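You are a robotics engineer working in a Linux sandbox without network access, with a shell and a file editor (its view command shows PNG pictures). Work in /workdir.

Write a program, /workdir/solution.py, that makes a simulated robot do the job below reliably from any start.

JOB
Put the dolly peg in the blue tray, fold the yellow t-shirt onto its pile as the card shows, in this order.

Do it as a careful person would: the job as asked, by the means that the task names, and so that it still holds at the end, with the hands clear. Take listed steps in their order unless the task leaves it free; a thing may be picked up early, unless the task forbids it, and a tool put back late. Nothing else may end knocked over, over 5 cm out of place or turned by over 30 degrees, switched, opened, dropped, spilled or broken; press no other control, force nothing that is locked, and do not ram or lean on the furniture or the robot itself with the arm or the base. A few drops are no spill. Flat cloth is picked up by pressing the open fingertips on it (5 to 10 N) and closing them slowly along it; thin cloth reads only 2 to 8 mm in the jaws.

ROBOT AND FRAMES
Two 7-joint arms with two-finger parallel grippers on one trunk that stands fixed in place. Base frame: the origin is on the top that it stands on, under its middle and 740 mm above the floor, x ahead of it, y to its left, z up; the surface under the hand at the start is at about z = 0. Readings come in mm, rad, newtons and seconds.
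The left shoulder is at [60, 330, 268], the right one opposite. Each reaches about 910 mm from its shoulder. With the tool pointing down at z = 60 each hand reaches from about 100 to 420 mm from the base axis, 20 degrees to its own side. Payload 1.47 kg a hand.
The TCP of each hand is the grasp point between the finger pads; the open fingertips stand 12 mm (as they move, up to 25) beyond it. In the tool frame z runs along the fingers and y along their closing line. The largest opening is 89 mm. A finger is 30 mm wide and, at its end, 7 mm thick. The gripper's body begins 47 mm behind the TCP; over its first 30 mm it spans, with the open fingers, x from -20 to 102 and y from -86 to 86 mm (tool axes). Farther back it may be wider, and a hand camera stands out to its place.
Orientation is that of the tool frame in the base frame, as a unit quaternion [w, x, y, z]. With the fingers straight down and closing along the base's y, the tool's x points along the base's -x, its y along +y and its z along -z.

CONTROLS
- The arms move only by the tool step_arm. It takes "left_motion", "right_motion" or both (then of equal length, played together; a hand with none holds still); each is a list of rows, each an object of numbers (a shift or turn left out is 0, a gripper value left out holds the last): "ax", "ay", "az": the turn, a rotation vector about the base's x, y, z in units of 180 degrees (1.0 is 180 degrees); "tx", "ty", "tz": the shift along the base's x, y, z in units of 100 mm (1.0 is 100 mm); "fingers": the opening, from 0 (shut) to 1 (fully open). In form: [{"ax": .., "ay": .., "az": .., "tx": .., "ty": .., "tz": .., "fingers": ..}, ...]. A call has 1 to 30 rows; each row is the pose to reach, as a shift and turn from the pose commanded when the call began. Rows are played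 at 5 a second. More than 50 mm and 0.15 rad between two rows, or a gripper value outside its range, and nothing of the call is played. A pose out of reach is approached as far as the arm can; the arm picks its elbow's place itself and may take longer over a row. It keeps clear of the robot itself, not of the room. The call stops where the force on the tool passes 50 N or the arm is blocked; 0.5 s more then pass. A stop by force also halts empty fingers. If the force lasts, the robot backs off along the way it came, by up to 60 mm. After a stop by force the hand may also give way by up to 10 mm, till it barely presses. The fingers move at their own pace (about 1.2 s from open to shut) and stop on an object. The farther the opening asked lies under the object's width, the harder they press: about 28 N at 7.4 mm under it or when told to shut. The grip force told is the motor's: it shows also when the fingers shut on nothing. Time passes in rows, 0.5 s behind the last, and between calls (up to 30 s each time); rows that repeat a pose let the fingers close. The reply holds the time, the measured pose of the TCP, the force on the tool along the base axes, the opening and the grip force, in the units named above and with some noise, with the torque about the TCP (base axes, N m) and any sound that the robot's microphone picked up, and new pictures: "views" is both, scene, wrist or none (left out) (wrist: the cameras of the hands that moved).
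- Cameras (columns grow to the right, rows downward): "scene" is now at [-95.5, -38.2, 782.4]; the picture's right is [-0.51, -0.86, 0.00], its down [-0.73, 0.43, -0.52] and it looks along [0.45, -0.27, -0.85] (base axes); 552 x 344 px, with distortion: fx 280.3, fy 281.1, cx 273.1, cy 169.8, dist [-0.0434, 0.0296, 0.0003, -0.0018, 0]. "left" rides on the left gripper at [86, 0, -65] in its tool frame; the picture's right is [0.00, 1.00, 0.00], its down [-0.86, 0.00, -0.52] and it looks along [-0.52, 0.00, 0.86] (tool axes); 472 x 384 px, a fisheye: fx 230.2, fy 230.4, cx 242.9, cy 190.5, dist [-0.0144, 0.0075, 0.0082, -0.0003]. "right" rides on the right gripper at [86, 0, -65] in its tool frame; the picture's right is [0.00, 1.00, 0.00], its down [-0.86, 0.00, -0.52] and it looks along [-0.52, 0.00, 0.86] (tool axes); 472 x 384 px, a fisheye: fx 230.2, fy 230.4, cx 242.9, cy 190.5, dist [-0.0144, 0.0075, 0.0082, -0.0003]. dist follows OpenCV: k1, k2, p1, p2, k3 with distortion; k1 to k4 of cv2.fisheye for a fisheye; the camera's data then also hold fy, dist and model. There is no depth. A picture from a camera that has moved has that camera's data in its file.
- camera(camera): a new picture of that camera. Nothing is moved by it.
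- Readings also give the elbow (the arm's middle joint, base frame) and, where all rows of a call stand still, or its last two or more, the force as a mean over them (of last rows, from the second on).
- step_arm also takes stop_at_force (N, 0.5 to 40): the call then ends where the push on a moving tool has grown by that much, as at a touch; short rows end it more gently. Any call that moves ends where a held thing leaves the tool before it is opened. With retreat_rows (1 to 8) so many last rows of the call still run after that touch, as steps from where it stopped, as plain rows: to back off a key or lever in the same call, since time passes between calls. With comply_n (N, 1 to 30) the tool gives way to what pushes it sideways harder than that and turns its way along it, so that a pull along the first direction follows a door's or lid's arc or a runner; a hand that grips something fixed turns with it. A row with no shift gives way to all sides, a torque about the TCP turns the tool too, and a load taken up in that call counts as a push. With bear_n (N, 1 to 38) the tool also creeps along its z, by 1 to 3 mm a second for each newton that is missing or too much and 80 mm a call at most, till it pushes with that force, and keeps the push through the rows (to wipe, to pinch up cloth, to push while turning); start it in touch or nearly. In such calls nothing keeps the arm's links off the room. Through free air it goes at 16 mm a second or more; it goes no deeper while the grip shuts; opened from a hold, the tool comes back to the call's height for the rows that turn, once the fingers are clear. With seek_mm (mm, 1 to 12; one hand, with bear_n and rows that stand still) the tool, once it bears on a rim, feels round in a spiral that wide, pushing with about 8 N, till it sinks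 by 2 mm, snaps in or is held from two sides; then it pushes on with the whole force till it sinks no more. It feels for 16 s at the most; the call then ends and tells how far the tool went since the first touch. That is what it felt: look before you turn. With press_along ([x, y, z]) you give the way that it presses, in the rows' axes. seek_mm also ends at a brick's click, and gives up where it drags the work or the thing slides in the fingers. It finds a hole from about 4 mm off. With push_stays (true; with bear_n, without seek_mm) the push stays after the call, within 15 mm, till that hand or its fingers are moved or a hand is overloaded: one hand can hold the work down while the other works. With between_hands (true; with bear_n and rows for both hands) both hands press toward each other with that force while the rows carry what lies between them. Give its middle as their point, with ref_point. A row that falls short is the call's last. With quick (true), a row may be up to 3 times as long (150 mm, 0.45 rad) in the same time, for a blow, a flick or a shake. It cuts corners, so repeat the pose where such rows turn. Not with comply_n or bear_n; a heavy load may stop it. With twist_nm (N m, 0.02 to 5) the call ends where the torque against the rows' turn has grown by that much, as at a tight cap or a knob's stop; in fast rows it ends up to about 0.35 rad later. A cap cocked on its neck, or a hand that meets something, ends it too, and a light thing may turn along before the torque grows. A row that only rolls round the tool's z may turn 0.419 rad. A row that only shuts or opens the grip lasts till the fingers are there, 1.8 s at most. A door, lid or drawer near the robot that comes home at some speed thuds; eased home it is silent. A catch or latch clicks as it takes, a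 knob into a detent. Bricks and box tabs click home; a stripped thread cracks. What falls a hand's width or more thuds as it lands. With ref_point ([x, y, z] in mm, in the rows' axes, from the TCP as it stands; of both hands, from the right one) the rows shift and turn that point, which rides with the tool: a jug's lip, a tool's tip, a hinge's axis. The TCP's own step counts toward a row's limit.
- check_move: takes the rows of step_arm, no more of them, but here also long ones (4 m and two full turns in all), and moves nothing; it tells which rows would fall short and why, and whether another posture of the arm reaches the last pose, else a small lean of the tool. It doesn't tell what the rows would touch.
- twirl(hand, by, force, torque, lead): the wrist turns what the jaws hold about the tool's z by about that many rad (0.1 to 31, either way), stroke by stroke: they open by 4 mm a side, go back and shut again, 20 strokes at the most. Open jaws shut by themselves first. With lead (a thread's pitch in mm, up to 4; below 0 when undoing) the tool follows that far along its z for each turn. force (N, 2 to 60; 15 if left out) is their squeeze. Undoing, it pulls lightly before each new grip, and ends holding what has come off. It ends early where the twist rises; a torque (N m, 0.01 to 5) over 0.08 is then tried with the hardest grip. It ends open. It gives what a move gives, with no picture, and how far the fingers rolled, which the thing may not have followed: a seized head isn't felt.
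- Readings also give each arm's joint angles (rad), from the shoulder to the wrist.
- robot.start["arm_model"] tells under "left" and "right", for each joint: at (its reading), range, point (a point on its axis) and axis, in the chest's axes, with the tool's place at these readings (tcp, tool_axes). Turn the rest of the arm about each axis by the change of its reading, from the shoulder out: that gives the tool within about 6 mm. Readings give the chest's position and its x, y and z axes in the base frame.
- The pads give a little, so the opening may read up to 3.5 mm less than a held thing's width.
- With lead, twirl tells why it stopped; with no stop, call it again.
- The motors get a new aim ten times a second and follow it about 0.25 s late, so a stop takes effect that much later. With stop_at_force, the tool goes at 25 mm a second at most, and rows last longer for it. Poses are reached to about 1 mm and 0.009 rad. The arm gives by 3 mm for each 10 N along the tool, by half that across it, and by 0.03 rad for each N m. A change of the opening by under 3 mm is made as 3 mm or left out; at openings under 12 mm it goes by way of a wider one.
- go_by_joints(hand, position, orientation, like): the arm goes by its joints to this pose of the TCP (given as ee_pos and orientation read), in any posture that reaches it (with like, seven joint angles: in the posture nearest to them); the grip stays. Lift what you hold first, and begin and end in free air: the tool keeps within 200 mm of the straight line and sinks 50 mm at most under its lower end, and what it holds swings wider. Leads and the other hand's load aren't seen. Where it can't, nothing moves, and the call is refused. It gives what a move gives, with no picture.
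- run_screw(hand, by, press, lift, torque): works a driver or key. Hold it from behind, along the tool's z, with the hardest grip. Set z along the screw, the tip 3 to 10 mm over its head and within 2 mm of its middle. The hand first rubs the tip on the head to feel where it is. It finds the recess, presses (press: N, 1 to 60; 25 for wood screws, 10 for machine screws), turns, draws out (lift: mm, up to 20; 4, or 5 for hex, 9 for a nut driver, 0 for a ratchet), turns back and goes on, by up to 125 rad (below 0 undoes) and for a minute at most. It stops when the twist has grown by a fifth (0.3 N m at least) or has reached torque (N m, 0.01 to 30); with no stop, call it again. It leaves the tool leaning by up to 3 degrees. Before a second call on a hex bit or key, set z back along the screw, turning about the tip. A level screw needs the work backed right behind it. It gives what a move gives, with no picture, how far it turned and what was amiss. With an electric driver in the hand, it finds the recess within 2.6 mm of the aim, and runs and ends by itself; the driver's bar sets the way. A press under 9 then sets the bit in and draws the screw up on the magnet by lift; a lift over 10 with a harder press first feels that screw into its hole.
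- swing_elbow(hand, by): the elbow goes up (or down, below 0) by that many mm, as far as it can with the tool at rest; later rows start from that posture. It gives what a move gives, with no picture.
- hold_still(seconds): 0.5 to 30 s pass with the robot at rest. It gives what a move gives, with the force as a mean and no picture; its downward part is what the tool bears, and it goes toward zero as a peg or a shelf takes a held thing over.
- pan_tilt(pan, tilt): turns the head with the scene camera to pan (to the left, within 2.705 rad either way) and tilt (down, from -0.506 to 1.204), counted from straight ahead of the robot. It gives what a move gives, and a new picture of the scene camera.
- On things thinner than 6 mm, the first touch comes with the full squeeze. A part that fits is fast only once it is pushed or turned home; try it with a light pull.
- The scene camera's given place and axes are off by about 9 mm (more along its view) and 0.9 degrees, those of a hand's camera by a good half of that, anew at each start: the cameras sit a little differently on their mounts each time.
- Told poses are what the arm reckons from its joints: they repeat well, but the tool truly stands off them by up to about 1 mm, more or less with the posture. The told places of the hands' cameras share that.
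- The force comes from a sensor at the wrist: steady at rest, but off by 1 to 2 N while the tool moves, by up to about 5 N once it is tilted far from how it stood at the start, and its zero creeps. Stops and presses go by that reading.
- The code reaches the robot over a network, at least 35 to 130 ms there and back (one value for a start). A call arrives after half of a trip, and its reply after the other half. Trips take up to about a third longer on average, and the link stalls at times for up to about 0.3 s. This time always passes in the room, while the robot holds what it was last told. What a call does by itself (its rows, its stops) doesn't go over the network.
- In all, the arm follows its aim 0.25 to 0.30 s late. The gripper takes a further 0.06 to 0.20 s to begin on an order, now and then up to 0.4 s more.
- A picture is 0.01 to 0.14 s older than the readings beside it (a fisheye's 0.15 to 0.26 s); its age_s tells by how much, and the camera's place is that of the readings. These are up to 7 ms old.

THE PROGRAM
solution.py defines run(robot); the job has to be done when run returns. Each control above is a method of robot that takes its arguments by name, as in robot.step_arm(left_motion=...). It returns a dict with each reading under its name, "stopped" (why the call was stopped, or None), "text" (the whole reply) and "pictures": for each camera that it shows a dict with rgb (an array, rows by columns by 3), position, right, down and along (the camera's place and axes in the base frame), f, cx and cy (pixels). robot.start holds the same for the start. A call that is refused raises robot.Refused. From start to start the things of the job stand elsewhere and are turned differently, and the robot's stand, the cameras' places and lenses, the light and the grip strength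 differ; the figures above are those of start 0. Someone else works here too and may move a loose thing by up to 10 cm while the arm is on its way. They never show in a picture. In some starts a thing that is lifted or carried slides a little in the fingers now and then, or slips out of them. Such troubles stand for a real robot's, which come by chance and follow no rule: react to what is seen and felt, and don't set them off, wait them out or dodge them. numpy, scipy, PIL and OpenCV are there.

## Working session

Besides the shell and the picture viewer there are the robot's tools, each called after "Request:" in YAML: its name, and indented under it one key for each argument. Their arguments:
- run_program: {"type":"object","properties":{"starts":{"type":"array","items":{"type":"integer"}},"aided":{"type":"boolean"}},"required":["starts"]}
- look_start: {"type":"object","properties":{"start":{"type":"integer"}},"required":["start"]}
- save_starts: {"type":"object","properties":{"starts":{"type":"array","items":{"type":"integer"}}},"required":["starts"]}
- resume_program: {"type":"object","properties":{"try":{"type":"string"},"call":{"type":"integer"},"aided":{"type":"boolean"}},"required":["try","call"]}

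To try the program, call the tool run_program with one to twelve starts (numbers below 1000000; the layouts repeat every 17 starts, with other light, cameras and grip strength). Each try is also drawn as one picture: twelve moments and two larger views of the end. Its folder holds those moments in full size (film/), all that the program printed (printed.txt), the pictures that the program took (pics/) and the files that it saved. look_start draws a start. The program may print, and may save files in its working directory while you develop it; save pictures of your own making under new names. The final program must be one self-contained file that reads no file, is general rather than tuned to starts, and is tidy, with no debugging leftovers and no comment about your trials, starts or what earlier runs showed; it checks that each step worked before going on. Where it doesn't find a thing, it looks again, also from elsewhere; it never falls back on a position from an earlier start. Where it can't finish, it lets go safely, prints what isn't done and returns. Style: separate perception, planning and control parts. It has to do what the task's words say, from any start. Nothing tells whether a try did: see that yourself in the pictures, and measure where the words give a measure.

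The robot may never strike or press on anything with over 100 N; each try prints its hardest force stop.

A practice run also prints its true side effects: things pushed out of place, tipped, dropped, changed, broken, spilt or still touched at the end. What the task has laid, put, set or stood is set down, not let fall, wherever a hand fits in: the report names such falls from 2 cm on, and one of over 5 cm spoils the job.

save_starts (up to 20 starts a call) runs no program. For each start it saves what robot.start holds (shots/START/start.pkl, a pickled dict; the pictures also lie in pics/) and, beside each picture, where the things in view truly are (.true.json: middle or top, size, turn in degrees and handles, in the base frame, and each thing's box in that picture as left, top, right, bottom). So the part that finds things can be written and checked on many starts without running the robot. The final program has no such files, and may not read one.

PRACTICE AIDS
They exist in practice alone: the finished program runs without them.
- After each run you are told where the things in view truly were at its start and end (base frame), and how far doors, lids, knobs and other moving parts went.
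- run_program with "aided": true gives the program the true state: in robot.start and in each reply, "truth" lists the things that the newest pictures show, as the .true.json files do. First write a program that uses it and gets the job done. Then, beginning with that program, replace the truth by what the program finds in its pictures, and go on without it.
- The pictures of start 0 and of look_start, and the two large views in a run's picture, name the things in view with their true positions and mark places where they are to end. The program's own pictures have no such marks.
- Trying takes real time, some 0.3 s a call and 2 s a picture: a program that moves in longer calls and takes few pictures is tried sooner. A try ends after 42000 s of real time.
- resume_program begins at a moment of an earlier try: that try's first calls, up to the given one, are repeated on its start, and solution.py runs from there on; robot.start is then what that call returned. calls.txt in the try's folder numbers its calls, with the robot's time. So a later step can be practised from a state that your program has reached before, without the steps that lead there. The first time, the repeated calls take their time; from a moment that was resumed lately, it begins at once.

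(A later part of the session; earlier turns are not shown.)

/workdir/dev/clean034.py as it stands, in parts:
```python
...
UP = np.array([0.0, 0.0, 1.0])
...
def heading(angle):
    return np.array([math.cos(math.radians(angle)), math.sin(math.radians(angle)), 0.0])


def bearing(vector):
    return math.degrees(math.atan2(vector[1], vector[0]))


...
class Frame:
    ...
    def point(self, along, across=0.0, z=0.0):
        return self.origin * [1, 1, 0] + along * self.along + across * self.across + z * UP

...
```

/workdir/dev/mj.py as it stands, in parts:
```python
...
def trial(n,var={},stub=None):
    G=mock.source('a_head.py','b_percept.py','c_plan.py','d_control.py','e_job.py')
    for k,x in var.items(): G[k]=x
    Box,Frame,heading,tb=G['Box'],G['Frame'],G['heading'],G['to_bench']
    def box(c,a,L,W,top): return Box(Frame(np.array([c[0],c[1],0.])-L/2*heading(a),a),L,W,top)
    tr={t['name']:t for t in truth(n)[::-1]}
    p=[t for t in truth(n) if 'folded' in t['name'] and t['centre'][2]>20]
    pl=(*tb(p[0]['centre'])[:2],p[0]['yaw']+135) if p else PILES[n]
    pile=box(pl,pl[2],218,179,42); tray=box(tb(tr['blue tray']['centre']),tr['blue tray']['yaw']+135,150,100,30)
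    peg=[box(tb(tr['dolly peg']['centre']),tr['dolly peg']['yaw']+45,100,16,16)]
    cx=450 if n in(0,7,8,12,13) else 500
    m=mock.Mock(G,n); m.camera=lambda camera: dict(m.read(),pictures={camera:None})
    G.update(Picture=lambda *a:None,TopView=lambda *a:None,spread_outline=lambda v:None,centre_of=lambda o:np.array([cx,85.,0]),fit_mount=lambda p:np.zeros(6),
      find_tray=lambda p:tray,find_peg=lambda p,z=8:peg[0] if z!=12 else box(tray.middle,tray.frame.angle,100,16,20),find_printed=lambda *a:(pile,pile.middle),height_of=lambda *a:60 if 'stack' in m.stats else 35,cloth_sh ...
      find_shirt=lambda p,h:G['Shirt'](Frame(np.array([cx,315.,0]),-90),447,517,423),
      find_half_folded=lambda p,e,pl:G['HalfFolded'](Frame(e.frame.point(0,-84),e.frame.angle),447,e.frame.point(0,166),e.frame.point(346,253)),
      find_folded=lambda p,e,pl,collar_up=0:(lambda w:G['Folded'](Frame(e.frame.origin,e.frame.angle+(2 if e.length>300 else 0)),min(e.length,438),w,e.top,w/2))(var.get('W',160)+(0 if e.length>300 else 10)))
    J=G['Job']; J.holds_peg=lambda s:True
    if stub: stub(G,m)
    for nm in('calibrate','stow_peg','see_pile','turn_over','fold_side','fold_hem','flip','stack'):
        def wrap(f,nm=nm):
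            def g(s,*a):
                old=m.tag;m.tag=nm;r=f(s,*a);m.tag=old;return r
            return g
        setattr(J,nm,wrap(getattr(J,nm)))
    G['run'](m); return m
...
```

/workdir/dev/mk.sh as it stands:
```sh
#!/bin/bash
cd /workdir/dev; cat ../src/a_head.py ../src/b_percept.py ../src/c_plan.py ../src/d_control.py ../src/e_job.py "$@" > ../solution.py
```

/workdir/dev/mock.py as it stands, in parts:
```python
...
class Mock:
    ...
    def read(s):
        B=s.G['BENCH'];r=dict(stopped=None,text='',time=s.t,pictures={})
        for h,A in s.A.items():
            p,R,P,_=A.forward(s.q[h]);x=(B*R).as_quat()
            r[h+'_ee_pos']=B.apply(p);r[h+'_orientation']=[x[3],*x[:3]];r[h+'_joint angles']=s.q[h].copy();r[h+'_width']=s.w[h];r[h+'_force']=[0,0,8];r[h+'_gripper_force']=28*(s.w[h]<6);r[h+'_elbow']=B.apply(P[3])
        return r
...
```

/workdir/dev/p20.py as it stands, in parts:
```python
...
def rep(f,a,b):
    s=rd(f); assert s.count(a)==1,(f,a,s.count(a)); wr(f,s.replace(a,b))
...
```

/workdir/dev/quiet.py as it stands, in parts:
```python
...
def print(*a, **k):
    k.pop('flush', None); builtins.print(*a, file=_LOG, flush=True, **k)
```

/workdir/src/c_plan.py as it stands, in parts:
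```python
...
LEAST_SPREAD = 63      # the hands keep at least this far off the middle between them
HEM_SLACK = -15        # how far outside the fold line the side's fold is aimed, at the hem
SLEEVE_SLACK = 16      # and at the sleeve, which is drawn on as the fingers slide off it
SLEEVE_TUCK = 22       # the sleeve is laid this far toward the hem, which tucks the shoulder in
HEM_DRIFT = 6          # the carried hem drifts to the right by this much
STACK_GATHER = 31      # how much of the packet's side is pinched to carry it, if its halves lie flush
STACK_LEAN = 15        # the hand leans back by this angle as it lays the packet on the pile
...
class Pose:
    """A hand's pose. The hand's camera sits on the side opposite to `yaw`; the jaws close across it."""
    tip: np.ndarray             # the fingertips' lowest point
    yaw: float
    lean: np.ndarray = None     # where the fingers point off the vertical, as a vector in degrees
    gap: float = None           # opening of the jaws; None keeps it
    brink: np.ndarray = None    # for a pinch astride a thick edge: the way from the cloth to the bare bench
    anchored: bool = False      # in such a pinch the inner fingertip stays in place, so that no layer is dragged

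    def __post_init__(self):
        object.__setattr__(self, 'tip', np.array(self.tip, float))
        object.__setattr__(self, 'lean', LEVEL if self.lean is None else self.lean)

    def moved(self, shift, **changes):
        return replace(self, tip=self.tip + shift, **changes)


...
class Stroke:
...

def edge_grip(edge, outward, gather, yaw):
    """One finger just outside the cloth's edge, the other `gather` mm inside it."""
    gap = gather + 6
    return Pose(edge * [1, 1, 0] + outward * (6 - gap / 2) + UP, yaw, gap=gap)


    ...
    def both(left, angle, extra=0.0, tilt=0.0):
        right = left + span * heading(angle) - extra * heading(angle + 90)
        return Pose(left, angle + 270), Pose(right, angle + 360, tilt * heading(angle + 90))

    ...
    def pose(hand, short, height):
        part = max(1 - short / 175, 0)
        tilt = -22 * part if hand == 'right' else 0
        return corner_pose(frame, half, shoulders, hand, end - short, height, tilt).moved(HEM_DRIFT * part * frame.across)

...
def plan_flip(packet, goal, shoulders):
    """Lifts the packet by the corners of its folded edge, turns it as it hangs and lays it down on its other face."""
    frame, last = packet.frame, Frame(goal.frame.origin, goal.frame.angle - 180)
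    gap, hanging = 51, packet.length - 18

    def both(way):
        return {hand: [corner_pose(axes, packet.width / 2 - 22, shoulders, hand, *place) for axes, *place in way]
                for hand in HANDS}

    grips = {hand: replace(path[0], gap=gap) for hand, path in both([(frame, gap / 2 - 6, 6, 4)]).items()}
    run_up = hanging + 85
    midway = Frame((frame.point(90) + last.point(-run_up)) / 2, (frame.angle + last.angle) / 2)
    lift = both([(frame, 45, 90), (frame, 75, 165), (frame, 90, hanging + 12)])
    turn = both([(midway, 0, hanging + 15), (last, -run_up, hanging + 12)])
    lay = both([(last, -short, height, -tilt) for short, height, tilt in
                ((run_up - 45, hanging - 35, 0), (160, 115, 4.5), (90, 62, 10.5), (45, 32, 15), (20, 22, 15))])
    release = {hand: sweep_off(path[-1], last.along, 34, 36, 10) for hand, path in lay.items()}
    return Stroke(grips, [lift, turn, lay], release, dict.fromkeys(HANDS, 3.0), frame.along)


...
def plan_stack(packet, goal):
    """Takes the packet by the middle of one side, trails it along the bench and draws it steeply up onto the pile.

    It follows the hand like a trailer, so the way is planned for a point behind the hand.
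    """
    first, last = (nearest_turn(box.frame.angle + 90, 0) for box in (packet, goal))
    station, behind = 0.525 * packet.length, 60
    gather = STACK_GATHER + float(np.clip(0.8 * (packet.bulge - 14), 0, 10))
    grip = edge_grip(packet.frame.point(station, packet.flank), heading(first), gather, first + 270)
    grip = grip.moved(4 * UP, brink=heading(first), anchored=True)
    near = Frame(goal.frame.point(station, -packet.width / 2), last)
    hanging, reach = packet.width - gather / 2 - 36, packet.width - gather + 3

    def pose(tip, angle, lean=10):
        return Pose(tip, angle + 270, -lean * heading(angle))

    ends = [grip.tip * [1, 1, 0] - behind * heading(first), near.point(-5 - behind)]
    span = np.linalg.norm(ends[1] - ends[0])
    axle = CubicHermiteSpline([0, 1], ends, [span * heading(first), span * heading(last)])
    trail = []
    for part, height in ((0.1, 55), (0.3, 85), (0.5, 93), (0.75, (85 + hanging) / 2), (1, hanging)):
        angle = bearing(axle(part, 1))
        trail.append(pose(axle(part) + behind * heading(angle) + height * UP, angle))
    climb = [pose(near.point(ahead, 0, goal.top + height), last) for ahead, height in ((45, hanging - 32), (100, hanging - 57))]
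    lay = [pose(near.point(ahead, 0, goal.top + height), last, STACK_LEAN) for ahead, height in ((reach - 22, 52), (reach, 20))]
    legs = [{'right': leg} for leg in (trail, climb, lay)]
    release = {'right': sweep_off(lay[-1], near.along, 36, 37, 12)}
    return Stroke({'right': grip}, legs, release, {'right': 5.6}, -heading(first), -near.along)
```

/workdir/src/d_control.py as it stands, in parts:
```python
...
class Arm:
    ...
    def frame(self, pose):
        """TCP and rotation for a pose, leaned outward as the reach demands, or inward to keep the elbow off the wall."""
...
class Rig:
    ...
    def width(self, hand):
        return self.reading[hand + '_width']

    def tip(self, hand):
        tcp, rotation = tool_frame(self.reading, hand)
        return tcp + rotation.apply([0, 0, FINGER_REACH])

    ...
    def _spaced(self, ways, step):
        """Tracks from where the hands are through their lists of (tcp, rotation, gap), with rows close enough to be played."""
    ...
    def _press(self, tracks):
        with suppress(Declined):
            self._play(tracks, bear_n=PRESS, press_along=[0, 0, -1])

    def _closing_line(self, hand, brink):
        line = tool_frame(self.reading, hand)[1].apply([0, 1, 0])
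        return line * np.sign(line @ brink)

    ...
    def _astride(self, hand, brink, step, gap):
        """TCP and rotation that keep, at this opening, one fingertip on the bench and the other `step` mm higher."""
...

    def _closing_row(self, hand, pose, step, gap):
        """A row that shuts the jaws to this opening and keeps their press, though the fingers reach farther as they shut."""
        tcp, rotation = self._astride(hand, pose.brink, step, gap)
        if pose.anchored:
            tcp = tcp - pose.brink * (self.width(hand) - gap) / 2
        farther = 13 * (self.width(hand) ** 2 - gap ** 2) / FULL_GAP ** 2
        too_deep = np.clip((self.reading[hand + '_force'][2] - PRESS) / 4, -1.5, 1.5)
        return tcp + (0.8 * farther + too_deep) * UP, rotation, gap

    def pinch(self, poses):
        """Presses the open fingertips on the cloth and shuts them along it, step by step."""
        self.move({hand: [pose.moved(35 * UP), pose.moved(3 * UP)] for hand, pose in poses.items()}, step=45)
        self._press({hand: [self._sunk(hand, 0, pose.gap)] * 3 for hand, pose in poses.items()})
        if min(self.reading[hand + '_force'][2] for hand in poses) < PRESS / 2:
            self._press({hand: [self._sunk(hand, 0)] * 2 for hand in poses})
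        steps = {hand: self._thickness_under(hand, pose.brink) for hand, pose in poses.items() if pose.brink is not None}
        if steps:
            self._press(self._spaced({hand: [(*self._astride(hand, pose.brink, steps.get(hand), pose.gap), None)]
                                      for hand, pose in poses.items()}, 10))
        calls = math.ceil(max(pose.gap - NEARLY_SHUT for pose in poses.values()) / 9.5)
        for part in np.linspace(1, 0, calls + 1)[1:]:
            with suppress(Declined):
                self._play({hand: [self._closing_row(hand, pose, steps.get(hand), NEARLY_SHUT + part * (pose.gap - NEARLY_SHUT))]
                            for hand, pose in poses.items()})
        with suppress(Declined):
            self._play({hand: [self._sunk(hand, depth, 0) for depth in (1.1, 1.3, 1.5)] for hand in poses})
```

```bash
cd /workdir/dev; export PYTHONPATH=.:$PYTHONPATH; python t54.py | tail -9
cat > p35.py <<'E'
from p20 import *
f='c_plan.py'
rep(f,"HEM_SLACK = -15  ","HEM_SLACK = -12  ")
rep(f,"HEM_DRIFT = 6          # the carried hem drifts to the right by this much\n","HEM_DRIFT = 3          # the carried hem drifts to the right by this much\nFLIP_GAP = 45\nFLIP_ANCHOR = 1.0\nFLIP_TILT = 4\n")
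rep(f,"    anchored: bool = False      # in such a pinch the inner fingertip stays in place, so that no layer is dragged\n",
      "    anchor: np.ndarray = None   # the way to the fingertip that stays in place in a pinch, so that no layer is dragged\n")
rep(f,"brink=heading(first), anchored=True)","brink=heading(first), anchor=-heading(first))")
rep(f,"    gather = STACK_GATHER + float(np.clip(0.8 * (packet.bulge - 14), 0, 10))\n","    gather = float(np.clip(packet.bulge + 17, STACK_GATHER, 56))\n")
rep(f,"    gap, hanging = 51, packet.length - 18\n","    gap, hanging = FLIP_GAP, packet.length - 18 - 10 * FLIP_ANCHOR\n")
rep(f,"replace(path[0], gap=gap) for hand, path in both([(frame, gap / 2 - 6, 6, 4)]).items()}","replace(path[0], gap=gap, anchor=FLIP_ANCHOR * frame.along) for hand, path in both([(frame, gap / 2 - 6, 6, FLIP_TILT)]).items()}")
rep(f,"last.along, 34, 36, 10)","last.along, 34, max(36, gap - 4), 10)")
f='d_control.py'
rep(f,"""        if pose.anchored:
            tcp = tcp - pose.brink * (self.width(hand) - gap) / 2
""","""        if pose.anchor is not None:
            tcp = tcp + pose.anchor * (self.width(hand) - gap) / 2
""")
E
python p35.py; python mj.py 0 4 6 10 16
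```

```text
030_start78  178.0    8.4    6.8    5.9    4.5   -1.8    8.7   -5.1   38.5   83.4  103.9  -11.3  -19.6   -3.9   16.5    6.6
                 W     hl     hr     zl     zr    sh0    sh1    sh2     d0     d1     d2     n0     n1     n2    sk1    sk0
mean         182.7    7.7    7.4    5.8    5.4    0.3   13.9    0.9   49.9  102.8  122.3  -10.3   -7.2   -1.7    7.5   -3.3
std            4.8    0.7    0.6    0.7    0.8   10.4   15.0   16.2   12.4   16.2   17.3    9.1   13.6   11.0    5.8    5.9
sh1-sh0      -0.20   0.33  -0.29  -0.06   0.34   0.01   0.72   0.50  -0.12   0.25   0.42  -0.03  -0.58  -0.35   0.24  -0.01 | mean 13.6 std 10.6
sh1          -0.12   0.36  -0.46  -0.31   0.09   0.70   1.00   0.90  -0.24   0.30   0.18  -0.52  -0.69  -0.68   0.14   0.38 | mean 13.9 std 15.0
sh2-sh1       0.12  -0.16  -0.05  -0.16  -0.51   0.31  -0.05   0.39   0.06   0.25  -0.19  -0.28   0.20  -0.08  -0.01   0.29 | mean -13.0 std 7.1
sh2          -0.05   0.26  -0.45  -0.35  -0.14   0.78   0.90   1.00  -0.20   0.39   0.09  -0.60  -0.55  -0.66   0.13   0.48 | mean 0.9 std 16.2
d2            0.45   0.14  -0.04   0.16   0.15  -0.16   0.18   0.09   0.63   0.74   1.00  -0.01  -0.26   0.08   0.04  -0.21 | mean 122.3 std 17.3
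calibrate  gap=253(0) elbY=-254(0) col=198(10) card=10(16) llim=98(0) llean=-0(16) rlim=46(6) rlean=-2(0) err=-0(0) t=14(0)
stow_peg   gap=160(0) elbY=-247(16) col=190(16) card=117(6) llim=112(0) llean=-0(4) rlim=35(16) rlean=-13(16) err=-0(4) t=45(16)
see_pile   gap=87(0) elbY=-227(16) col=247(16) card=82(10) llim=112(0) llean=-0(4) rlim=79(4) rlean=-28(16) err=-0(16) t=234(16)
           gap=253(0) elbY=-208(0) col=264(0) card=113(10) llim=112(0) llean=-0(4) rlim=63(0) rlean=-24(16) err=-0(16) t=185(16)
turn_over  gap=179(10) elbY=-223(0) col=160(0) card=25(6) llim=86(10) llean=-23(4) rlim=30(0) rlean=-28(10) err=-0(0) t=87(16)
fold_side  gap=115(10) elbY=-197(0) col=123(0) card=74(10) llim=112(0) llean=-20(10) rlim=44(0) rlean=-12(0) err=-0(0) t=113(16)
fold_hem   gap=45(0) elbY=-222(4) col=148(0) card=113(0) llim=89(10) llean=-26(0) rlim=20(0) rlean=-22(0) err=-0(10) t=142(16)
flip       gap=48(16) elbY=-300(6) col=125(6) card=94(6) llim=28(6) llean=-27(10) rlim=3(0) rlean=-15(10) err=-0(0) t=175(16)
stack      gap=330(10) elbY=-158(6) col=337(6) card=52(10) llim=112(0) llean=-0(4) rlim=88(6) rlean=-33(16) err=-0(4) t=230(16)
```

```bash
cd /workdir/dev; export PYTHONPATH=.:$PYTHONPATH
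cat > p36.py <<'E'
from p20 import *
f='c_plan.py'
rep(f,"so that no layer is dragged\n","so that no layer is dragged\n    shove: float = 0.0          # how far that fingertip first slides the top layer inward\n")
rep(f,'''def edge_grip(edge, outward, gather, yaw):
    """One finger just outside the cloth's edge, the other `gather` mm inside it."""
    gap = gather + 6
    return Pose(edge * [1, 1, 0] + outward * (6 - gap / 2) + UP, yaw, gap=gap)
''','''def edge_grip(edge, outward, gather, yaw, outside=6):
    """One finger outside the cloth's edge, the other `gather` mm inside it."""
    gap = gather + outside
    return Pose(edge * [1, 1, 0] + outward * (outside - gap / 2) + UP, yaw, gap=gap)
''')
rep(f,'''    grip = edge_grip(packet.frame.point(station, packet.flank), heading(first), gather, first + 270)
''','''    shove = float(np.clip(20 - packet.bulge, 0, 12))
    grip = edge_grip(packet.frame.point(station, packet.flank), heading(first), gather, first + 270, 6 + shove)
''')
rep(f,"anchor=-heading(first))","anchor=-heading(first), shove=shove)")
f='d_control.py'
rep(f,"""            tcp = tcp + pose.anchor * (self.width(hand) - gap) / 2
""","""            tcp = tcp + heading(bearing(self._closing_line(hand, pose.anchor))) * (self.width(hand) - gap) / 2 * np.linalg.norm(pose.anchor)
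""")
rep(f,"""            self._press(self._spaced({hand: [(*self._astride(hand, pose.brink, steps.get(hand), pose.gap), None)]
                                      for hand, pose in poses.items()}, 10))
""","""            self._press(self._spaced({hand: [self._scooping_row(hand, pose, steps.get(hand))] for hand, pose in poses.items()}, 10))
""")
rep(f,"""    def _closing_row(""","""    def _scooping_row(self, hand, pose, step):
        \"\"\"A row that lets the outer fingertip down on the bench, while the inner one gives the top layer its shove.\"\"\"
        tcp, rotation = self._astride(hand, pose.brink, step, pose.gap)
        return tcp + (pose.shove * pose.anchor if pose.shove else 0), rotation, None

    def _closing_row(""")
E
python p36.py; python mj.py 0 4 6 10 16 | tail -3
cat > e20.py <<'E'
WATCH.update(stack=['right'], flip=['right'])
_run0 = run
_TRAYS = {0: [206, 18], 1: [348, -30], 2: [211, -72], 3: [297, 28], 4: [212, -28], 5: [205, -67], 6: [202, -37], 7: [266, 59], 8: [236, -4], 9: [198, -33], 10: [242, -54], 11: [181, -54], 12: [217, 12], 13: [236, 24], 14: [222, -54], 15: [212, -24], 16: [200, -55]}
VAR = {0: dict(), 1: dict(FLIP_GAP=37, FLIP_TILT=5), 2: dict(FLIP_ANCHOR=0.6)}
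_PICK = {8: 0, 12: 0, 16: 0, 4: 0, 9: 1, 0: 1, 5: 1, 6: 1, 11: 2, 14: 2, 10: 2, 1: 2}
_g0 = plan_stack_goal
def plan_stack_goal(*a):
    g = _g0(*a); log('    goal', fmt(g), 'pile', fmt(a[1]), 'bulge %.1f' % a[0].bulge); return g
def run(robot):
    tray = [t for t in robot.start.get('truth') or [] if t['name'] == 'blue tray']
    lay = min(_TRAYS, key=lambda k: np.linalg.norm(np.array(_TRAYS[k]) - tray[0]['centre'][:2])) if tray else -1
    n = _PICK.get(lay, 0); v = VAR.get(n, {}); log('variant', n, v, 'layout', lay)
    globals().update(v)
    try:
        _run0(robot)
    except Exception: log(traceback.format_exc()); raise
E
cat > t60.py <<'E'
import mj,numpy as np
np.set_printoptions(precision=1,suppress=True)
def stub(G,m):
    R=G['Rig']; p0=R._play
    def p(s,tracks,**o):
        p0(s,tracks,**o)
        if m.tag in('flip','stack') and min(s.tip(h)[2] for h in tracks)<16:
            out=[]
            for h in tracks:
                l=G['tool_frame'](s.reading,h)[1].apply([0,1,0]); l=l*np.sign(l[0]); w=s.width(h)
                out.append('%s a %s b %s w%.0f'%(h,(s.tip(h)-l*w/2),(s.tip(h)+l*w/2),w))
            print(m.tag,'bear' if o else 'step',*out)
    R._play=p
mj.trial(4,stub=stub)
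E
python t60.py
```

```text
fold_hem   gap=45(0) elbY=-222(4) col=148(0) card=113(0) llim=89(10) llean=-26(0) rlim=20(0) rlean=-22(0) err=-0(10) t=142(16)
flip       gap=48(16) elbY=-300(6) col=125(6) card=94(6) llim=28(6) llean=-27(10) rlim=3(0) rlean=-15(10) err=-0(0) t=175(16)
stack      gap=331(10) elbY=-158(6) col=338(0) card=51(10) llim=112(0) llean=-0(4) rlim=89(6) rlean=-33(16) err=-0(0) t=232(16)
flip step left a [400.2 232.4  13.6] b [444.1 222.8  16.7] w45 right a [371.5 106.7   9.6] b [416.2 103.   12.7] w45
stack step right a [613.9 176.4   8. ] b [659.9 159.6   8. ] w49
stack bear right a [613.8 176.4  13. ] b [659.9 159.6  13. ] w49
stack bear right a [602.6 180.5  13. ] b [647.4 164.1   1.9] w49
stack step right a [602.7 180.4  13.8] b [639.1 167.2   3.2] w40
stack step right a [602.8 180.4  14.4] b [630.8 170.2   4.3] w31
stack step right a [602.6 180.5  13.9] b [622.7 173.2   6.1] w23
stack step right a [602.4 180.6  12.8] b [614.7 176.1   8. ] w14
stack step right a [606.4 179.1   9.8] b [610.8 177.5   8.1] w5
stack step right a [634.5 168.9   9. ] b [639.2 167.2   9. ] w5
stack step right a [613.9 176.4   9. ] b [659.9 159.6   9. ] w49
stack step right a [605.4 179.5   8. ] b [660.9 159.3   8. ] w59
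stack bear right a [605.4 179.4  13. ] b [660.8 159.3  13. ] w59
stack bear right a [594.1 183.5  13. ] b [648.5 163.7   1.6] w59
stack step right a [594.2 183.5  14.2] b [640.  166.8   3. ] w50
stack step right a [594.3 183.5  15. ] b [631.5 170.    4.3] w41
stack step right a [594.4 183.4  15.6] b [622.9 173.1   5.5] w32
stack step right a [594.3 183.5  15.1] b [614.6 176.1   7.2] w23
stack step right a [594.  183.6  14. ] b [606.4 179.1   9.2] w14
stack step right a [598.  182.1  11. ] b [602.4 180.5   9.3] w5
stack step right a [630.8 170.2   9. ] b [635.5 168.5   9. ] w5
stack step right a [605.4 179.5   9. ] b [660.9 159.3   9. ] w59
stack step right a [597.  182.5   8. ] b [661.8 158.9   8. ] w69
stack bear right a [596.9 182.5  13. ] b [661.8 158.9  13. ] w69
stack bear right a [585.7 186.6  13. ] b [649.6 163.4   1.4] w69
stack step right a [585.7 186.7  14.5] b [640.9 166.6   3.1] w60
stack step right a [585.8 186.6  15.7] b [632.2 169.7   4.6] w51
stack step right a [585.8 186.6  16.6] b [623.5 172.9   5.9] w42
stack step right a [585.9 186.6  17.2] b [614.8 176.1   7.1] w32
stack step right a [585.8 186.6  16.8] b [606.3 179.2   8.8] w23
stack step right a [585.6 186.7  15.6] b [597.9 182.2  10.9] w14
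stack step right a [589.5 185.2  12.6] b [594.  183.6  10.9] w5
```

```bash
cd /workdir/dev; export PYTHONPATH=.:$PYTHONPATH; sed -i 's/<16:/<26:/' t60.py; python t60.py | grep flip | head -8; ./mk.sh dbg.py e20.py; cd ..; python -c "import ast;ast.parse(open('solution.py').read())"; python -m pyflakes solution.py 2>/dev/null | head; mkdir -p dev/old035; cp src/*.py dev/old035/; df -h /workdir | tail -1
```

```text
flip step left a [400.2 232.4  13.6] b [444.1 222.8  16.7] w45 right a [371.5 106.7   9.6] b [416.2 103.   12.7] w45
flip bear left a [400.2 232.4  18.6] b [444.1 222.8  21.7] w45 right a [371.4 106.6  14.6] b [416.1 102.9  17.7] w45
flip step left a [407.7 230.8  19.7] b [444.  222.8  22.3] w37 right a [379.1 106.   15.7] b [416.1 102.9  18.3] w37
flip step left a [415.3 229.1  20.7] b [444.  222.8  22.7] w29 right a [386.8 105.3  16.7] b [416.2 102.9  18.7] w29
flip step left a [422.8 227.4  21.4] b [444.  222.8  22.9] w22 right a [394.5 104.6  17.5] b [416.2 102.8  19. ] w22
flip step left a [430.3 225.8  22.1] b [444.  222.8  23. ] w14 right a [402.3 104.   18.1] b [416.2 102.8  19.1] w14
flip step left a [434.7 224.8  20.9] b [439.6 223.7  21.2] w5 right a [406.7 103.6  16.9] b [411.7 103.2  17.2] w5
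flip step left a [535.5 303.4  28.5] b [537.3 307.9  27.2] w5 right a [653.8 260.4  24.8] b [655.8 264.7  23.5] w5
/dev/vda        252G  5.8G   76G   8% /
```

Request:
run_program:
  starts: [93,94,96,97,99,101,102,106,107,108,112,120]
  aided: true

```text
start 93: the program ran to its end; ended at 280 s after 205 calls; force stops 0; side effects: none; picture: runs/035_start93/film.png
truly, at the start (base frame, mm): dolly peg middle [634.0, -295.0, 8.0], turned 58.0 degrees; dolly tray top [236.0, -4.0, 4.0], turned 171.0 degrees; yellow t-shirt middle [377.0, -259.0, 2.0], its own corners (two of the hem, then the upper outer ends) [[659.0, -213.0, 2.0], [424.0, 22.0, 2.0], [118.0, -162.0, 3.0], [475.0, -519.0, 3.0]], the middle of its top edge [234.0, -402.0, 2.0], 100% lying open; blue tray middle [236.0, -4.0, 15.0], turned 171.0 degrees; folding card middle [358.0, -735.0, 133.0], turned 129.0 degrees
truly, at the end (base frame, mm): dolly peg middle [236.0, -3.0, 12.0], turned 81.0 degrees; dolly tray top [236.0, -4.0, 4.0], turned 171.0 degrees; yellow t-shirt middle [686.0, -565.0, 53.0], its own corners (two of the hem, then the upper outer ends) [[665.0, -688.0, 46.0], [561.0, -601.0, 45.0], [710.0, -628.0, 50.0], [619.0, -542.0, 65.0]], the middle of its top edge [617.0, -653.0, 43.0], 27% lying open; folded yellow t-shirt middle [682.0, -572.0, 31.0], turned 137.0 degrees; folded yellow t-shirt middle [685.0, -573.0, 10.0], turned 134.0 degrees; folding card middle [358.0, -735.0, 133.0], turned 129.0 degrees; blue tray middle [236.0, -4.0, 15.0], turned 171.0 degrees

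start 94: the program ran to its end; ended at 275 s after 205 calls; force stops 0; side effects: none; picture: runs/035_start94/film.png
truly, at the start (base frame, mm): dolly peg middle [630.0, -435.0, 8.0], turned -126.0 degrees; dolly tray top [198.0, -33.0, 4.0], turned 161.0 degrees; yellow t-shirt middle [413.0, -294.0, 2.0], its own corners (two of the hem, then the upper outer ends) [[694.0, -248.0, 2.0], [459.0, -13.0, 2.0], [153.0, -197.0, 3.0], [510.0, -554.0, 3.0]], the middle of its top edge [269.0, -438.0, 2.0], 100% lying open; blue tray middle [198.0, -33.0, 15.0], turned 161.0 degrees
truly, at the end (base frame, mm): dolly peg middle [197.0, -34.0, 12.0], turned -110.0 degrees; dolly tray top [198.0, -33.0, 4.0], turned 161.0 degrees; yellow t-shirt middle [743.0, -586.0, 54.0], its own corners (two of the hem, then the upper outer ends) [[692.0, -702.0, 44.0], [632.0, -576.0, 46.0], [708.0, -633.0, 47.0], [685.0, -542.0, 60.0]], the middle of its top edge [635.0, -630.0, 43.0], 28% lying open; folded yellow t-shirt middle [739.0, -597.0, 31.0], turned 111.0 degrees; folded yellow t-shirt middle [746.0, -602.0, 10.0], turned 108.0 degrees; folding card middle [429.0, -807.0, 133.0], turned 131.0 degrees

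start 96: the program ran to its end; ended at 279 s after 205 calls; force stops 0; side effects: none; picture: runs/035_start96/film.png
truly, at the start (base frame, mm): dolly peg middle [641.0, -484.0, 8.0], turned -136.0 degrees; dolly tray top [181.0, -54.0, 4.0], turned 126.0 degrees; yellow t-shirt middle [413.0, -294.0, 2.0], its own corners (two of the hem, then the upper outer ends) [[694.0, -248.0, 2.0], [459.0, -13.0, 2.0], [153.0, -197.0, 3.0], [510.0, -554.0, 3.0]], the middle of its top edge [269.0, -438.0, 2.0], 100% lying open; folding card middle [459.0, -747.0, 133.0], turned 133.0 degrees; blue tray middle [181.0, -54.0, 15.0], turned 126.0 degrees; folded yellow t-shirt middle [733.0, -619.0, 31.0], turned 143.0 degrees; folded yellow t-shirt middle [739.0, -625.0, 10.0], turned 141.0 degrees
truly, at the end (base frame, mm): dolly peg middle [177.0, -58.0, 12.0], turned -145.0 degrees; dolly tray top [181.0, -54.0, 4.0], turned 126.0 degrees; yellow t-shirt middle [737.0, -613.0, 54.0], its own corners (two of the hem, then the upper outer ends) [[733.0, -742.0, 42.0], [641.0, -668.0, 46.0], [765.0, -673.0, 49.0], [665.0, -598.0, 70.0]], the middle of its top edge [660.0, -699.0, 43.0], 27% lying open; folded yellow t-shirt middle [733.0, -619.0, 31.0], turned 143.0 degrees; folded yellow t-shirt middle [739.0, -625.0, 10.0], turned 141.0 degrees; folding card middle [459.0, -747.0, 133.0], turned 133.0 degrees

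start 97: the program ran to its end; ended at 274 s after 205 calls; force stops 0; side effects: none; picture: runs/035_start97/film.png
truly, at the start (base frame, mm): dolly peg middle [639.0, -313.0, 8.0], turned -111.0 degrees; dolly tray top [217.0, 12.0, 4.0], turned 113.0 degrees; yellow t-shirt middle [377.0, -259.0, 2.0], its own corners (two of the hem, then the upper outer ends) [[659.0, -213.0, 2.0], [424.0, 22.0, 2.0], [118.0, -162.0, 3.0], [475.0, -519.0, 3.0]], the middle of its top edge [234.0, -402.0, 2.0], 100% lying open; folding card middle [316.0, -659.0, 133.0], turned 134.0 degrees; folded yellow t-shirt middle [698.0, -562.0, 31.0], turned 147.0 degrees; folded yellow t-shirt middle [705.0, -568.0, 10.0], turned 144.0 degrees; blue tray middle [217.0, 12.0, 15.0], turned 113.0 degrees
truly, at the end (base frame, mm): dolly peg middle [213.0, 10.0, 12.0], turned -157.0 degrees; dolly tray top [217.0, 12.0, 4.0], turned 113.0 degrees; yellow t-shirt middle [699.0, -546.0, 54.0], its own corners (two of the hem, then the upper outer ends) [[705.0, -652.0, 43.0], [609.0, -580.0, 45.0], [742.0, -593.0, 53.0], [619.0, -535.0, 62.0]], the middle of its top edge [617.0, -642.0, 43.0], 28% lying open; folded yellow t-shirt middle [698.0, -562.0, 31.0], turned 147.0 degrees; folded yellow t-shirt middle [705.0, -568.0, 10.0], turned 144.0 degrees; folding card middle [316.0, -659.0, 133.0], turned 134.0 degrees; blue tray middle [217.0, 12.0, 15.0], turned 113.0 degrees

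start 99: the program ran to its end; ended at 273 s after 204 calls; force stops 0; side effects: none; picture: runs/035_start99/film.png
truly, at the start (base frame, mm): dolly peg middle [615.0, -438.0, 8.0], turned -159.0 degrees; dolly tray top [222.0, -54.0, 4.0], turned 123.0 degrees; yellow t-shirt middle [413.0, -294.0, 2.0], its own corners (two of the hem, then the upper outer ends) [[694.0, -248.0, 2.0], [459.0, -13.0, 2.0], [153.0, -197.0, 3.0], [510.0, -554.0, 3.0]], the middle of its top edge [269.0, -438.0, 2.0], 100% lying open; blue tray middle [222.0, -54.0, 15.0], turned 123.0 degrees; folding card middle [450.0, -814.0, 133.0], turned 138.0 degrees
truly, at the end (base frame, mm): dolly peg middle [222.0, -57.0, 12.0], turned -148.0 degrees; dolly tray top [222.0, -54.0, 4.0], turned 123.0 degrees; yellow t-shirt middle [787.0, -581.0, 54.0], its own corners (two of the hem, then the upper outer ends) [[761.0, -686.0, 43.0], [692.0, -599.0, 46.0], [805.0, -636.0, 50.0], [712.0, -572.0, 64.0]], the middle of its top edge [697.0, -661.0, 39.0], 28% lying open; folded yellow t-shirt middle [783.0, -580.0, 31.0], turned 125.0 degrees; folded yellow t-shirt middle [783.0, -578.0, 10.0], turned 122.0 degrees; folding card middle [450.0, -814.0, 133.0], turned 138.0 degrees; blue tray middle [222.0, -54.0, 15.0], turned 123.0 degrees

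start 101: the program ran to its end; ended at 273 s after 204 calls; force stops 0; side effects: none; picture: runs/035_start101/film.png
truly, at the start (base frame, mm): dolly peg middle [600.0, -433.0, 8.0], turned 178.0 degrees; dolly tray top [200.0, -55.0, 4.0], turned 128.0 degrees; yellow t-shirt middle [413.0, -294.0, 2.0], its own corners (two of the hem, then the upper outer ends) [[694.0, -248.0, 2.0], [459.0, -13.0, 2.0], [153.0, -197.0, 3.0], [510.0, -554.0, 3.0]], the middle of its top edge [269.0, -438.0, 2.0], 100% lying open; folding card middle [378.0, -759.0, 133.0], turned 135.0 degrees; blue tray middle [200.0, -55.0, 15.0], turned 128.0 degrees
truly, at the end (base frame, mm): dolly peg middle [201.0, -55.0, 12.0], turned -143.0 degrees; dolly tray top [200.0, -55.0, 4.0], turned 128.0 degrees; yellow t-shirt middle [808.0, -554.0, 54.0], its own corners (two of the hem, then the upper outer ends) [[778.0, -666.0, 47.0], [710.0, -587.0, 46.0], [836.0, -588.0, 51.0], [725.0, -554.0, 65.0]], the middle of its top edge [723.0, -637.0, 43.0], 27% lying open; folded yellow t-shirt middle [804.0, -560.0, 31.0], turned 132.0 degrees; folded yellow t-shirt middle [806.0, -559.0, 10.0], turned 130.0 degrees

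start 102: the program ran to its end; ended at 282 s after 207 calls; force stops 0; side effects: none; picture: runs/035_start102/film.png
truly, at the start (base frame, mm): dolly peg middle [642.0, -356.0, 8.0], turned -111.0 degrees; dolly tray top [206.0, 18.0, 4.0], turned 109.0 degrees; yellow t-shirt middle [377.0, -259.0, 2.0], its own corners (two of the hem, then the upper outer ends) [[659.0, -213.0, 2.0], [424.0, 23.0, 2.0], [118.0, -162.0, 3.0], [475.0, -519.0, 3.0]], the middle of its top edge [234.0, -402.0, 2.0], 100% lying open; folding card middle [363.0, -704.0, 133.0], turned 128.0 degrees; blue tray middle [206.0, 18.0, 15.0], turned 109.0 degrees; folded yellow t-shirt middle [725.0, -537.0, 31.0], turned 108.0 degrees; folded yellow t-shirt middle [733.0, -542.0, 10.0], turned 106.0 degrees
truly, at the end (base frame, mm): dolly peg middle [204.0, 16.0, 12.0], turned -161.0 degrees; dolly tray top [206.0, 18.0, 4.0], turned 109.0 degrees; yellow t-shirt middle [731.0, -523.0, 54.0], its own corners (two of the hem, then the upper outer ends) [[665.0, -634.0, 55.0], [627.0, -519.0, 46.0], [703.0, -577.0, 50.0], [676.0, -475.0, 57.0]], the middle of its top edge [619.0, -542.0, 43.0], 28% lying open; folded yellow t-shirt middle [725.0, -537.0, 31.0], turned 108.0 degrees; folded yellow t-shirt middle [733.0, -542.0, 10.0], turned 106.0 degrees; folding card middle [363.0, -704.0, 133.0], turned 128.0 degrees; blue tray middle [206.0, 18.0, 15.0], turned 109.0 degrees

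start 106: the program ran to its end; ended at 281 s after 205 calls; force stops 0; side effects: none; picture: runs/035_start106/film.png
truly, at the start (base frame, mm): dolly peg middle [665.0, -393.0, 8.0], turned -126.0 degrees; dolly tray top [212.0, -28.0, 4.0], turned 141.0 degrees; yellow t-shirt middle [413.0, -294.0, 2.0], its own corners (two of the hem, then the upper outer ends) [[694.0, -248.0, 2.0], [459.0, -13.0, 2.0], [153.0, -197.0, 3.0], [510.0, -554.0, 3.0]], the middle of its top edge [269.0, -438.0, 2.0], 100% lying open; blue tray middle [212.0, -28.0, 15.0], turned 141.0 degrees; folding card middle [465.0, -758.0, 133.0], turned 134.0 degrees
truly, at the end (base frame, mm): dolly peg middle [211.0, -29.0, 12.0], turned -129.0 degrees; dolly tray top [212.0, -28.0, 4.0], turned 141.0 degrees; yellow t-shirt middle [802.0, -506.0, 54.0], its own corners (two of the hem, then the upper outer ends) [[772.0, -622.0, 43.0], [683.0, -538.0, 46.0], [849.0, -543.0, 50.0], [719.0, -519.0, 55.0]], the middle of its top edge [712.0, -575.0, 43.0], 27% lying open; folded yellow t-shirt middle [797.0, -512.0, 31.0], turned 135.0 degrees; folded yellow t-shirt middle [800.0, -513.0, 10.0], turned 133.0 degrees; folding card middle [465.0, -758.0, 133.0], turned 134.0 degrees; blue tray middle [212.0, -28.0, 15.0], turned 141.0 degrees

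start 107: the program ran to its end; ended at 287 s after 207 calls; force stops 0; side effects: none; picture: runs/035_start107/film.png
truly, at the start (base frame, mm): dolly peg middle [650.0, -437.0, 8.0], turned -120.0 degrees; dolly tray top [205.0, -67.0, 4.0], turned 133.0 degrees; yellow t-shirt middle [413.0, -294.0, 2.0], its own corners (two of the hem, then the upper outer ends) [[694.0, -248.0, 2.0], [459.0, -13.0, 2.0], [153.0, -197.0, 3.0], [510.0, -554.0, 3.0]], the middle of its top edge [269.0, -438.0, 2.0], 100% lying open; folding card middle [341.0, -692.0, 133.0], turned 134.0 degrees; blue tray middle [205.0, -67.0, 15.0], turned 133.0 degrees; folded yellow t-shirt middle [760.0, -553.0, 31.0], turned 152.0 degrees
truly, at the end (base frame, mm): dolly peg middle [203.0, -69.0, 12.0], turned -137.0 degrees; dolly tray top [205.0, -67.0, 4.0], turned 133.0 degrees; yellow t-shirt middle [764.0, -543.0, 54.0], its own corners (two of the hem, then the upper outer ends) [[770.0, -637.0, 43.0], [688.0, -593.0, 45.0], [792.0, -599.0, 51.0], [690.0, -555.0, 57.0]], the middle of its top edge [706.0, -655.0, 42.0], 29% lying open; folded yellow t-shirt middle [760.0, -553.0, 31.0], turned 152.0 degrees; folded yellow t-shirt middle [767.0, -557.0, 10.0], turned 149.0 degrees; folding card middle [341.0, -692.0, 133.0], turned 134.0 degrees

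start 108: the program ran to its end; ended at 283 s after 206 calls; force stops 0; side effects: none; picture: runs/035_start108/film.png
truly, at the start (base frame, mm): dolly peg middle [729.0, -387.0, 8.0], turned -127.0 degrees; dolly tray top [202.0, -37.0, 4.0], turned 167.0 degrees; yellow t-shirt middle [413.0, -294.0, 2.0], its own corners (two of the hem, then the upper outer ends) [[694.0, -248.0, 2.0], [459.0, -13.0, 2.0], [153.0, -197.0, 3.0], [510.0, -554.0, 3.0]], the middle of its top edge [269.0, -438.0, 2.0], 100% lying open; folding card middle [468.0, -789.0, 133.0], turned 139.0 degrees; blue tray middle [202.0, -37.0, 15.0], turned 167.0 degrees
truly, at the end (base frame, mm): dolly peg middle [201.0, -41.0, 12.0], turned -103.0 degrees; dolly tray top [202.0, -37.0, 4.0], turned 167.0 degrees; yellow t-shirt middle [746.0, -602.0, 52.0], its own corners (two of the hem, then the upper outer ends) [[785.0, -699.0, 43.0], [627.0, -634.0, 12.0], [753.0, -668.0, 47.0], [676.0, -624.0, 58.0]], the middle of its top edge [690.0, -714.0, 43.0], 30% lying open; folded yellow t-shirt middle [758.0, -622.0, 31.0], turned 162.0 degrees; folded yellow t-shirt middle [754.0, -616.0, 10.0], turned 160.0 degrees; folding card middle [468.0, -789.0, 133.0], turned 139.0 degrees

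start 112: the program ran to its end; ended at 276 s after 205 calls; force stops 0; side effects: none; picture: runs/035_start112/film.png
truly, at the start (base frame, mm): dolly peg middle [635.0, -478.0, 8.0], turned -126.0 degrees; dolly tray top [242.0, -54.0, 4.0], turned 140.0 degrees; yellow t-shirt middle [413.0, -294.0, 2.0], its own corners (two of the hem, then the upper outer ends) [[694.0, -248.0, 2.0], [459.0, -13.0, 2.0], [153.0, -197.0, 3.0], [510.0, -554.0, 3.0]], the middle of its top edge [269.0, -438.0, 2.0], 100% lying open; folding card middle [295.0, -668.0, 133.0], turned 137.0 degrees; blue tray middle [242.0, -54.0, 15.0], turned 140.0 degrees
truly, at the end (base frame, mm): dolly peg middle [239.0, -57.0, 12.0], turned -130.0 degrees; dolly tray top [242.0, -54.0, 4.0], turned 140.0 degrees; yellow t-shirt middle [778.0, -605.0, 54.0], its own corners (two of the hem, then the upper outer ends) [[688.0, -665.0, 48.0], [659.0, -570.0, 46.0], [789.0, -664.0, 50.0], [728.0, -549.0, 57.0]], the middle of its top edge [670.0, -641.0, 43.0], 28% lying open; folded yellow t-shirt middle [768.0, -603.0, 31.0], turned 103.0 degrees; folded yellow t-shirt middle [775.0, -607.0, 10.0], turned 100.0 degrees; blue tray middle [242.0, -54.0, 15.0], turned 140.0 degrees

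start 120: the program ran to its end; ended at 281 s after 207 calls; force stops 0; side effects: none; picture: runs/035_start120/film.png
truly, at the start (base frame, mm): dolly peg middle [668.0, -346.0, 8.0], turned 178.0 degrees; dolly tray top [348.0, -30.0, 4.0], turned 130.0 degrees; yellow t-shirt middle [413.0, -294.0, 2.0], its own corners (two of the hem, then the upper outer ends) [[694.0, -248.0, 2.0], [459.0, -13.0, 2.0], [153.0, -197.0, 3.0], [510.0, -554.0, 3.0]], the middle of its top edge [269.0, -438.0, 2.0], 100% lying open; blue tray middle [348.0, -30.0, 15.0], turned 130.0 degrees; folding card middle [314.0, -692.0, 133.0], turned 138.0 degrees; folded yellow t-shirt middle [725.0, -583.0, 31.0], turned 122.0 degrees; folded yellow t-shirt middle [727.0, -583.0, 10.0], turned 119.0 degrees
truly, at the end (base frame, mm): dolly peg middle [350.0, -29.0, 12.0], turned -139.0 degrees; dolly tray top [348.0, -30.0, 4.0], turned 130.0 degrees; yellow t-shirt middle [730.0, -573.0, 53.0], its own corners (two of the hem, then the upper outer ends) [[689.0, -693.0, 43.0], [623.0, -581.0, 53.0], [745.0, -621.0, 50.0], [656.0, -547.0, 61.0]], the middle of its top edge [623.0, -627.0, 43.0], 29% lying open; folded yellow t-shirt middle [728.0, -588.0, 31.0], turned 122.0 degrees; folded yellow t-shirt middle [727.0, -583.0, 10.0], turned 119.0 degrees; blue tray middle [348.0, -30.0, 15.0], turned 130.0 degrees; folding card middle [314.0, -692.0, 133.0], turned 138.0 degrees
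```

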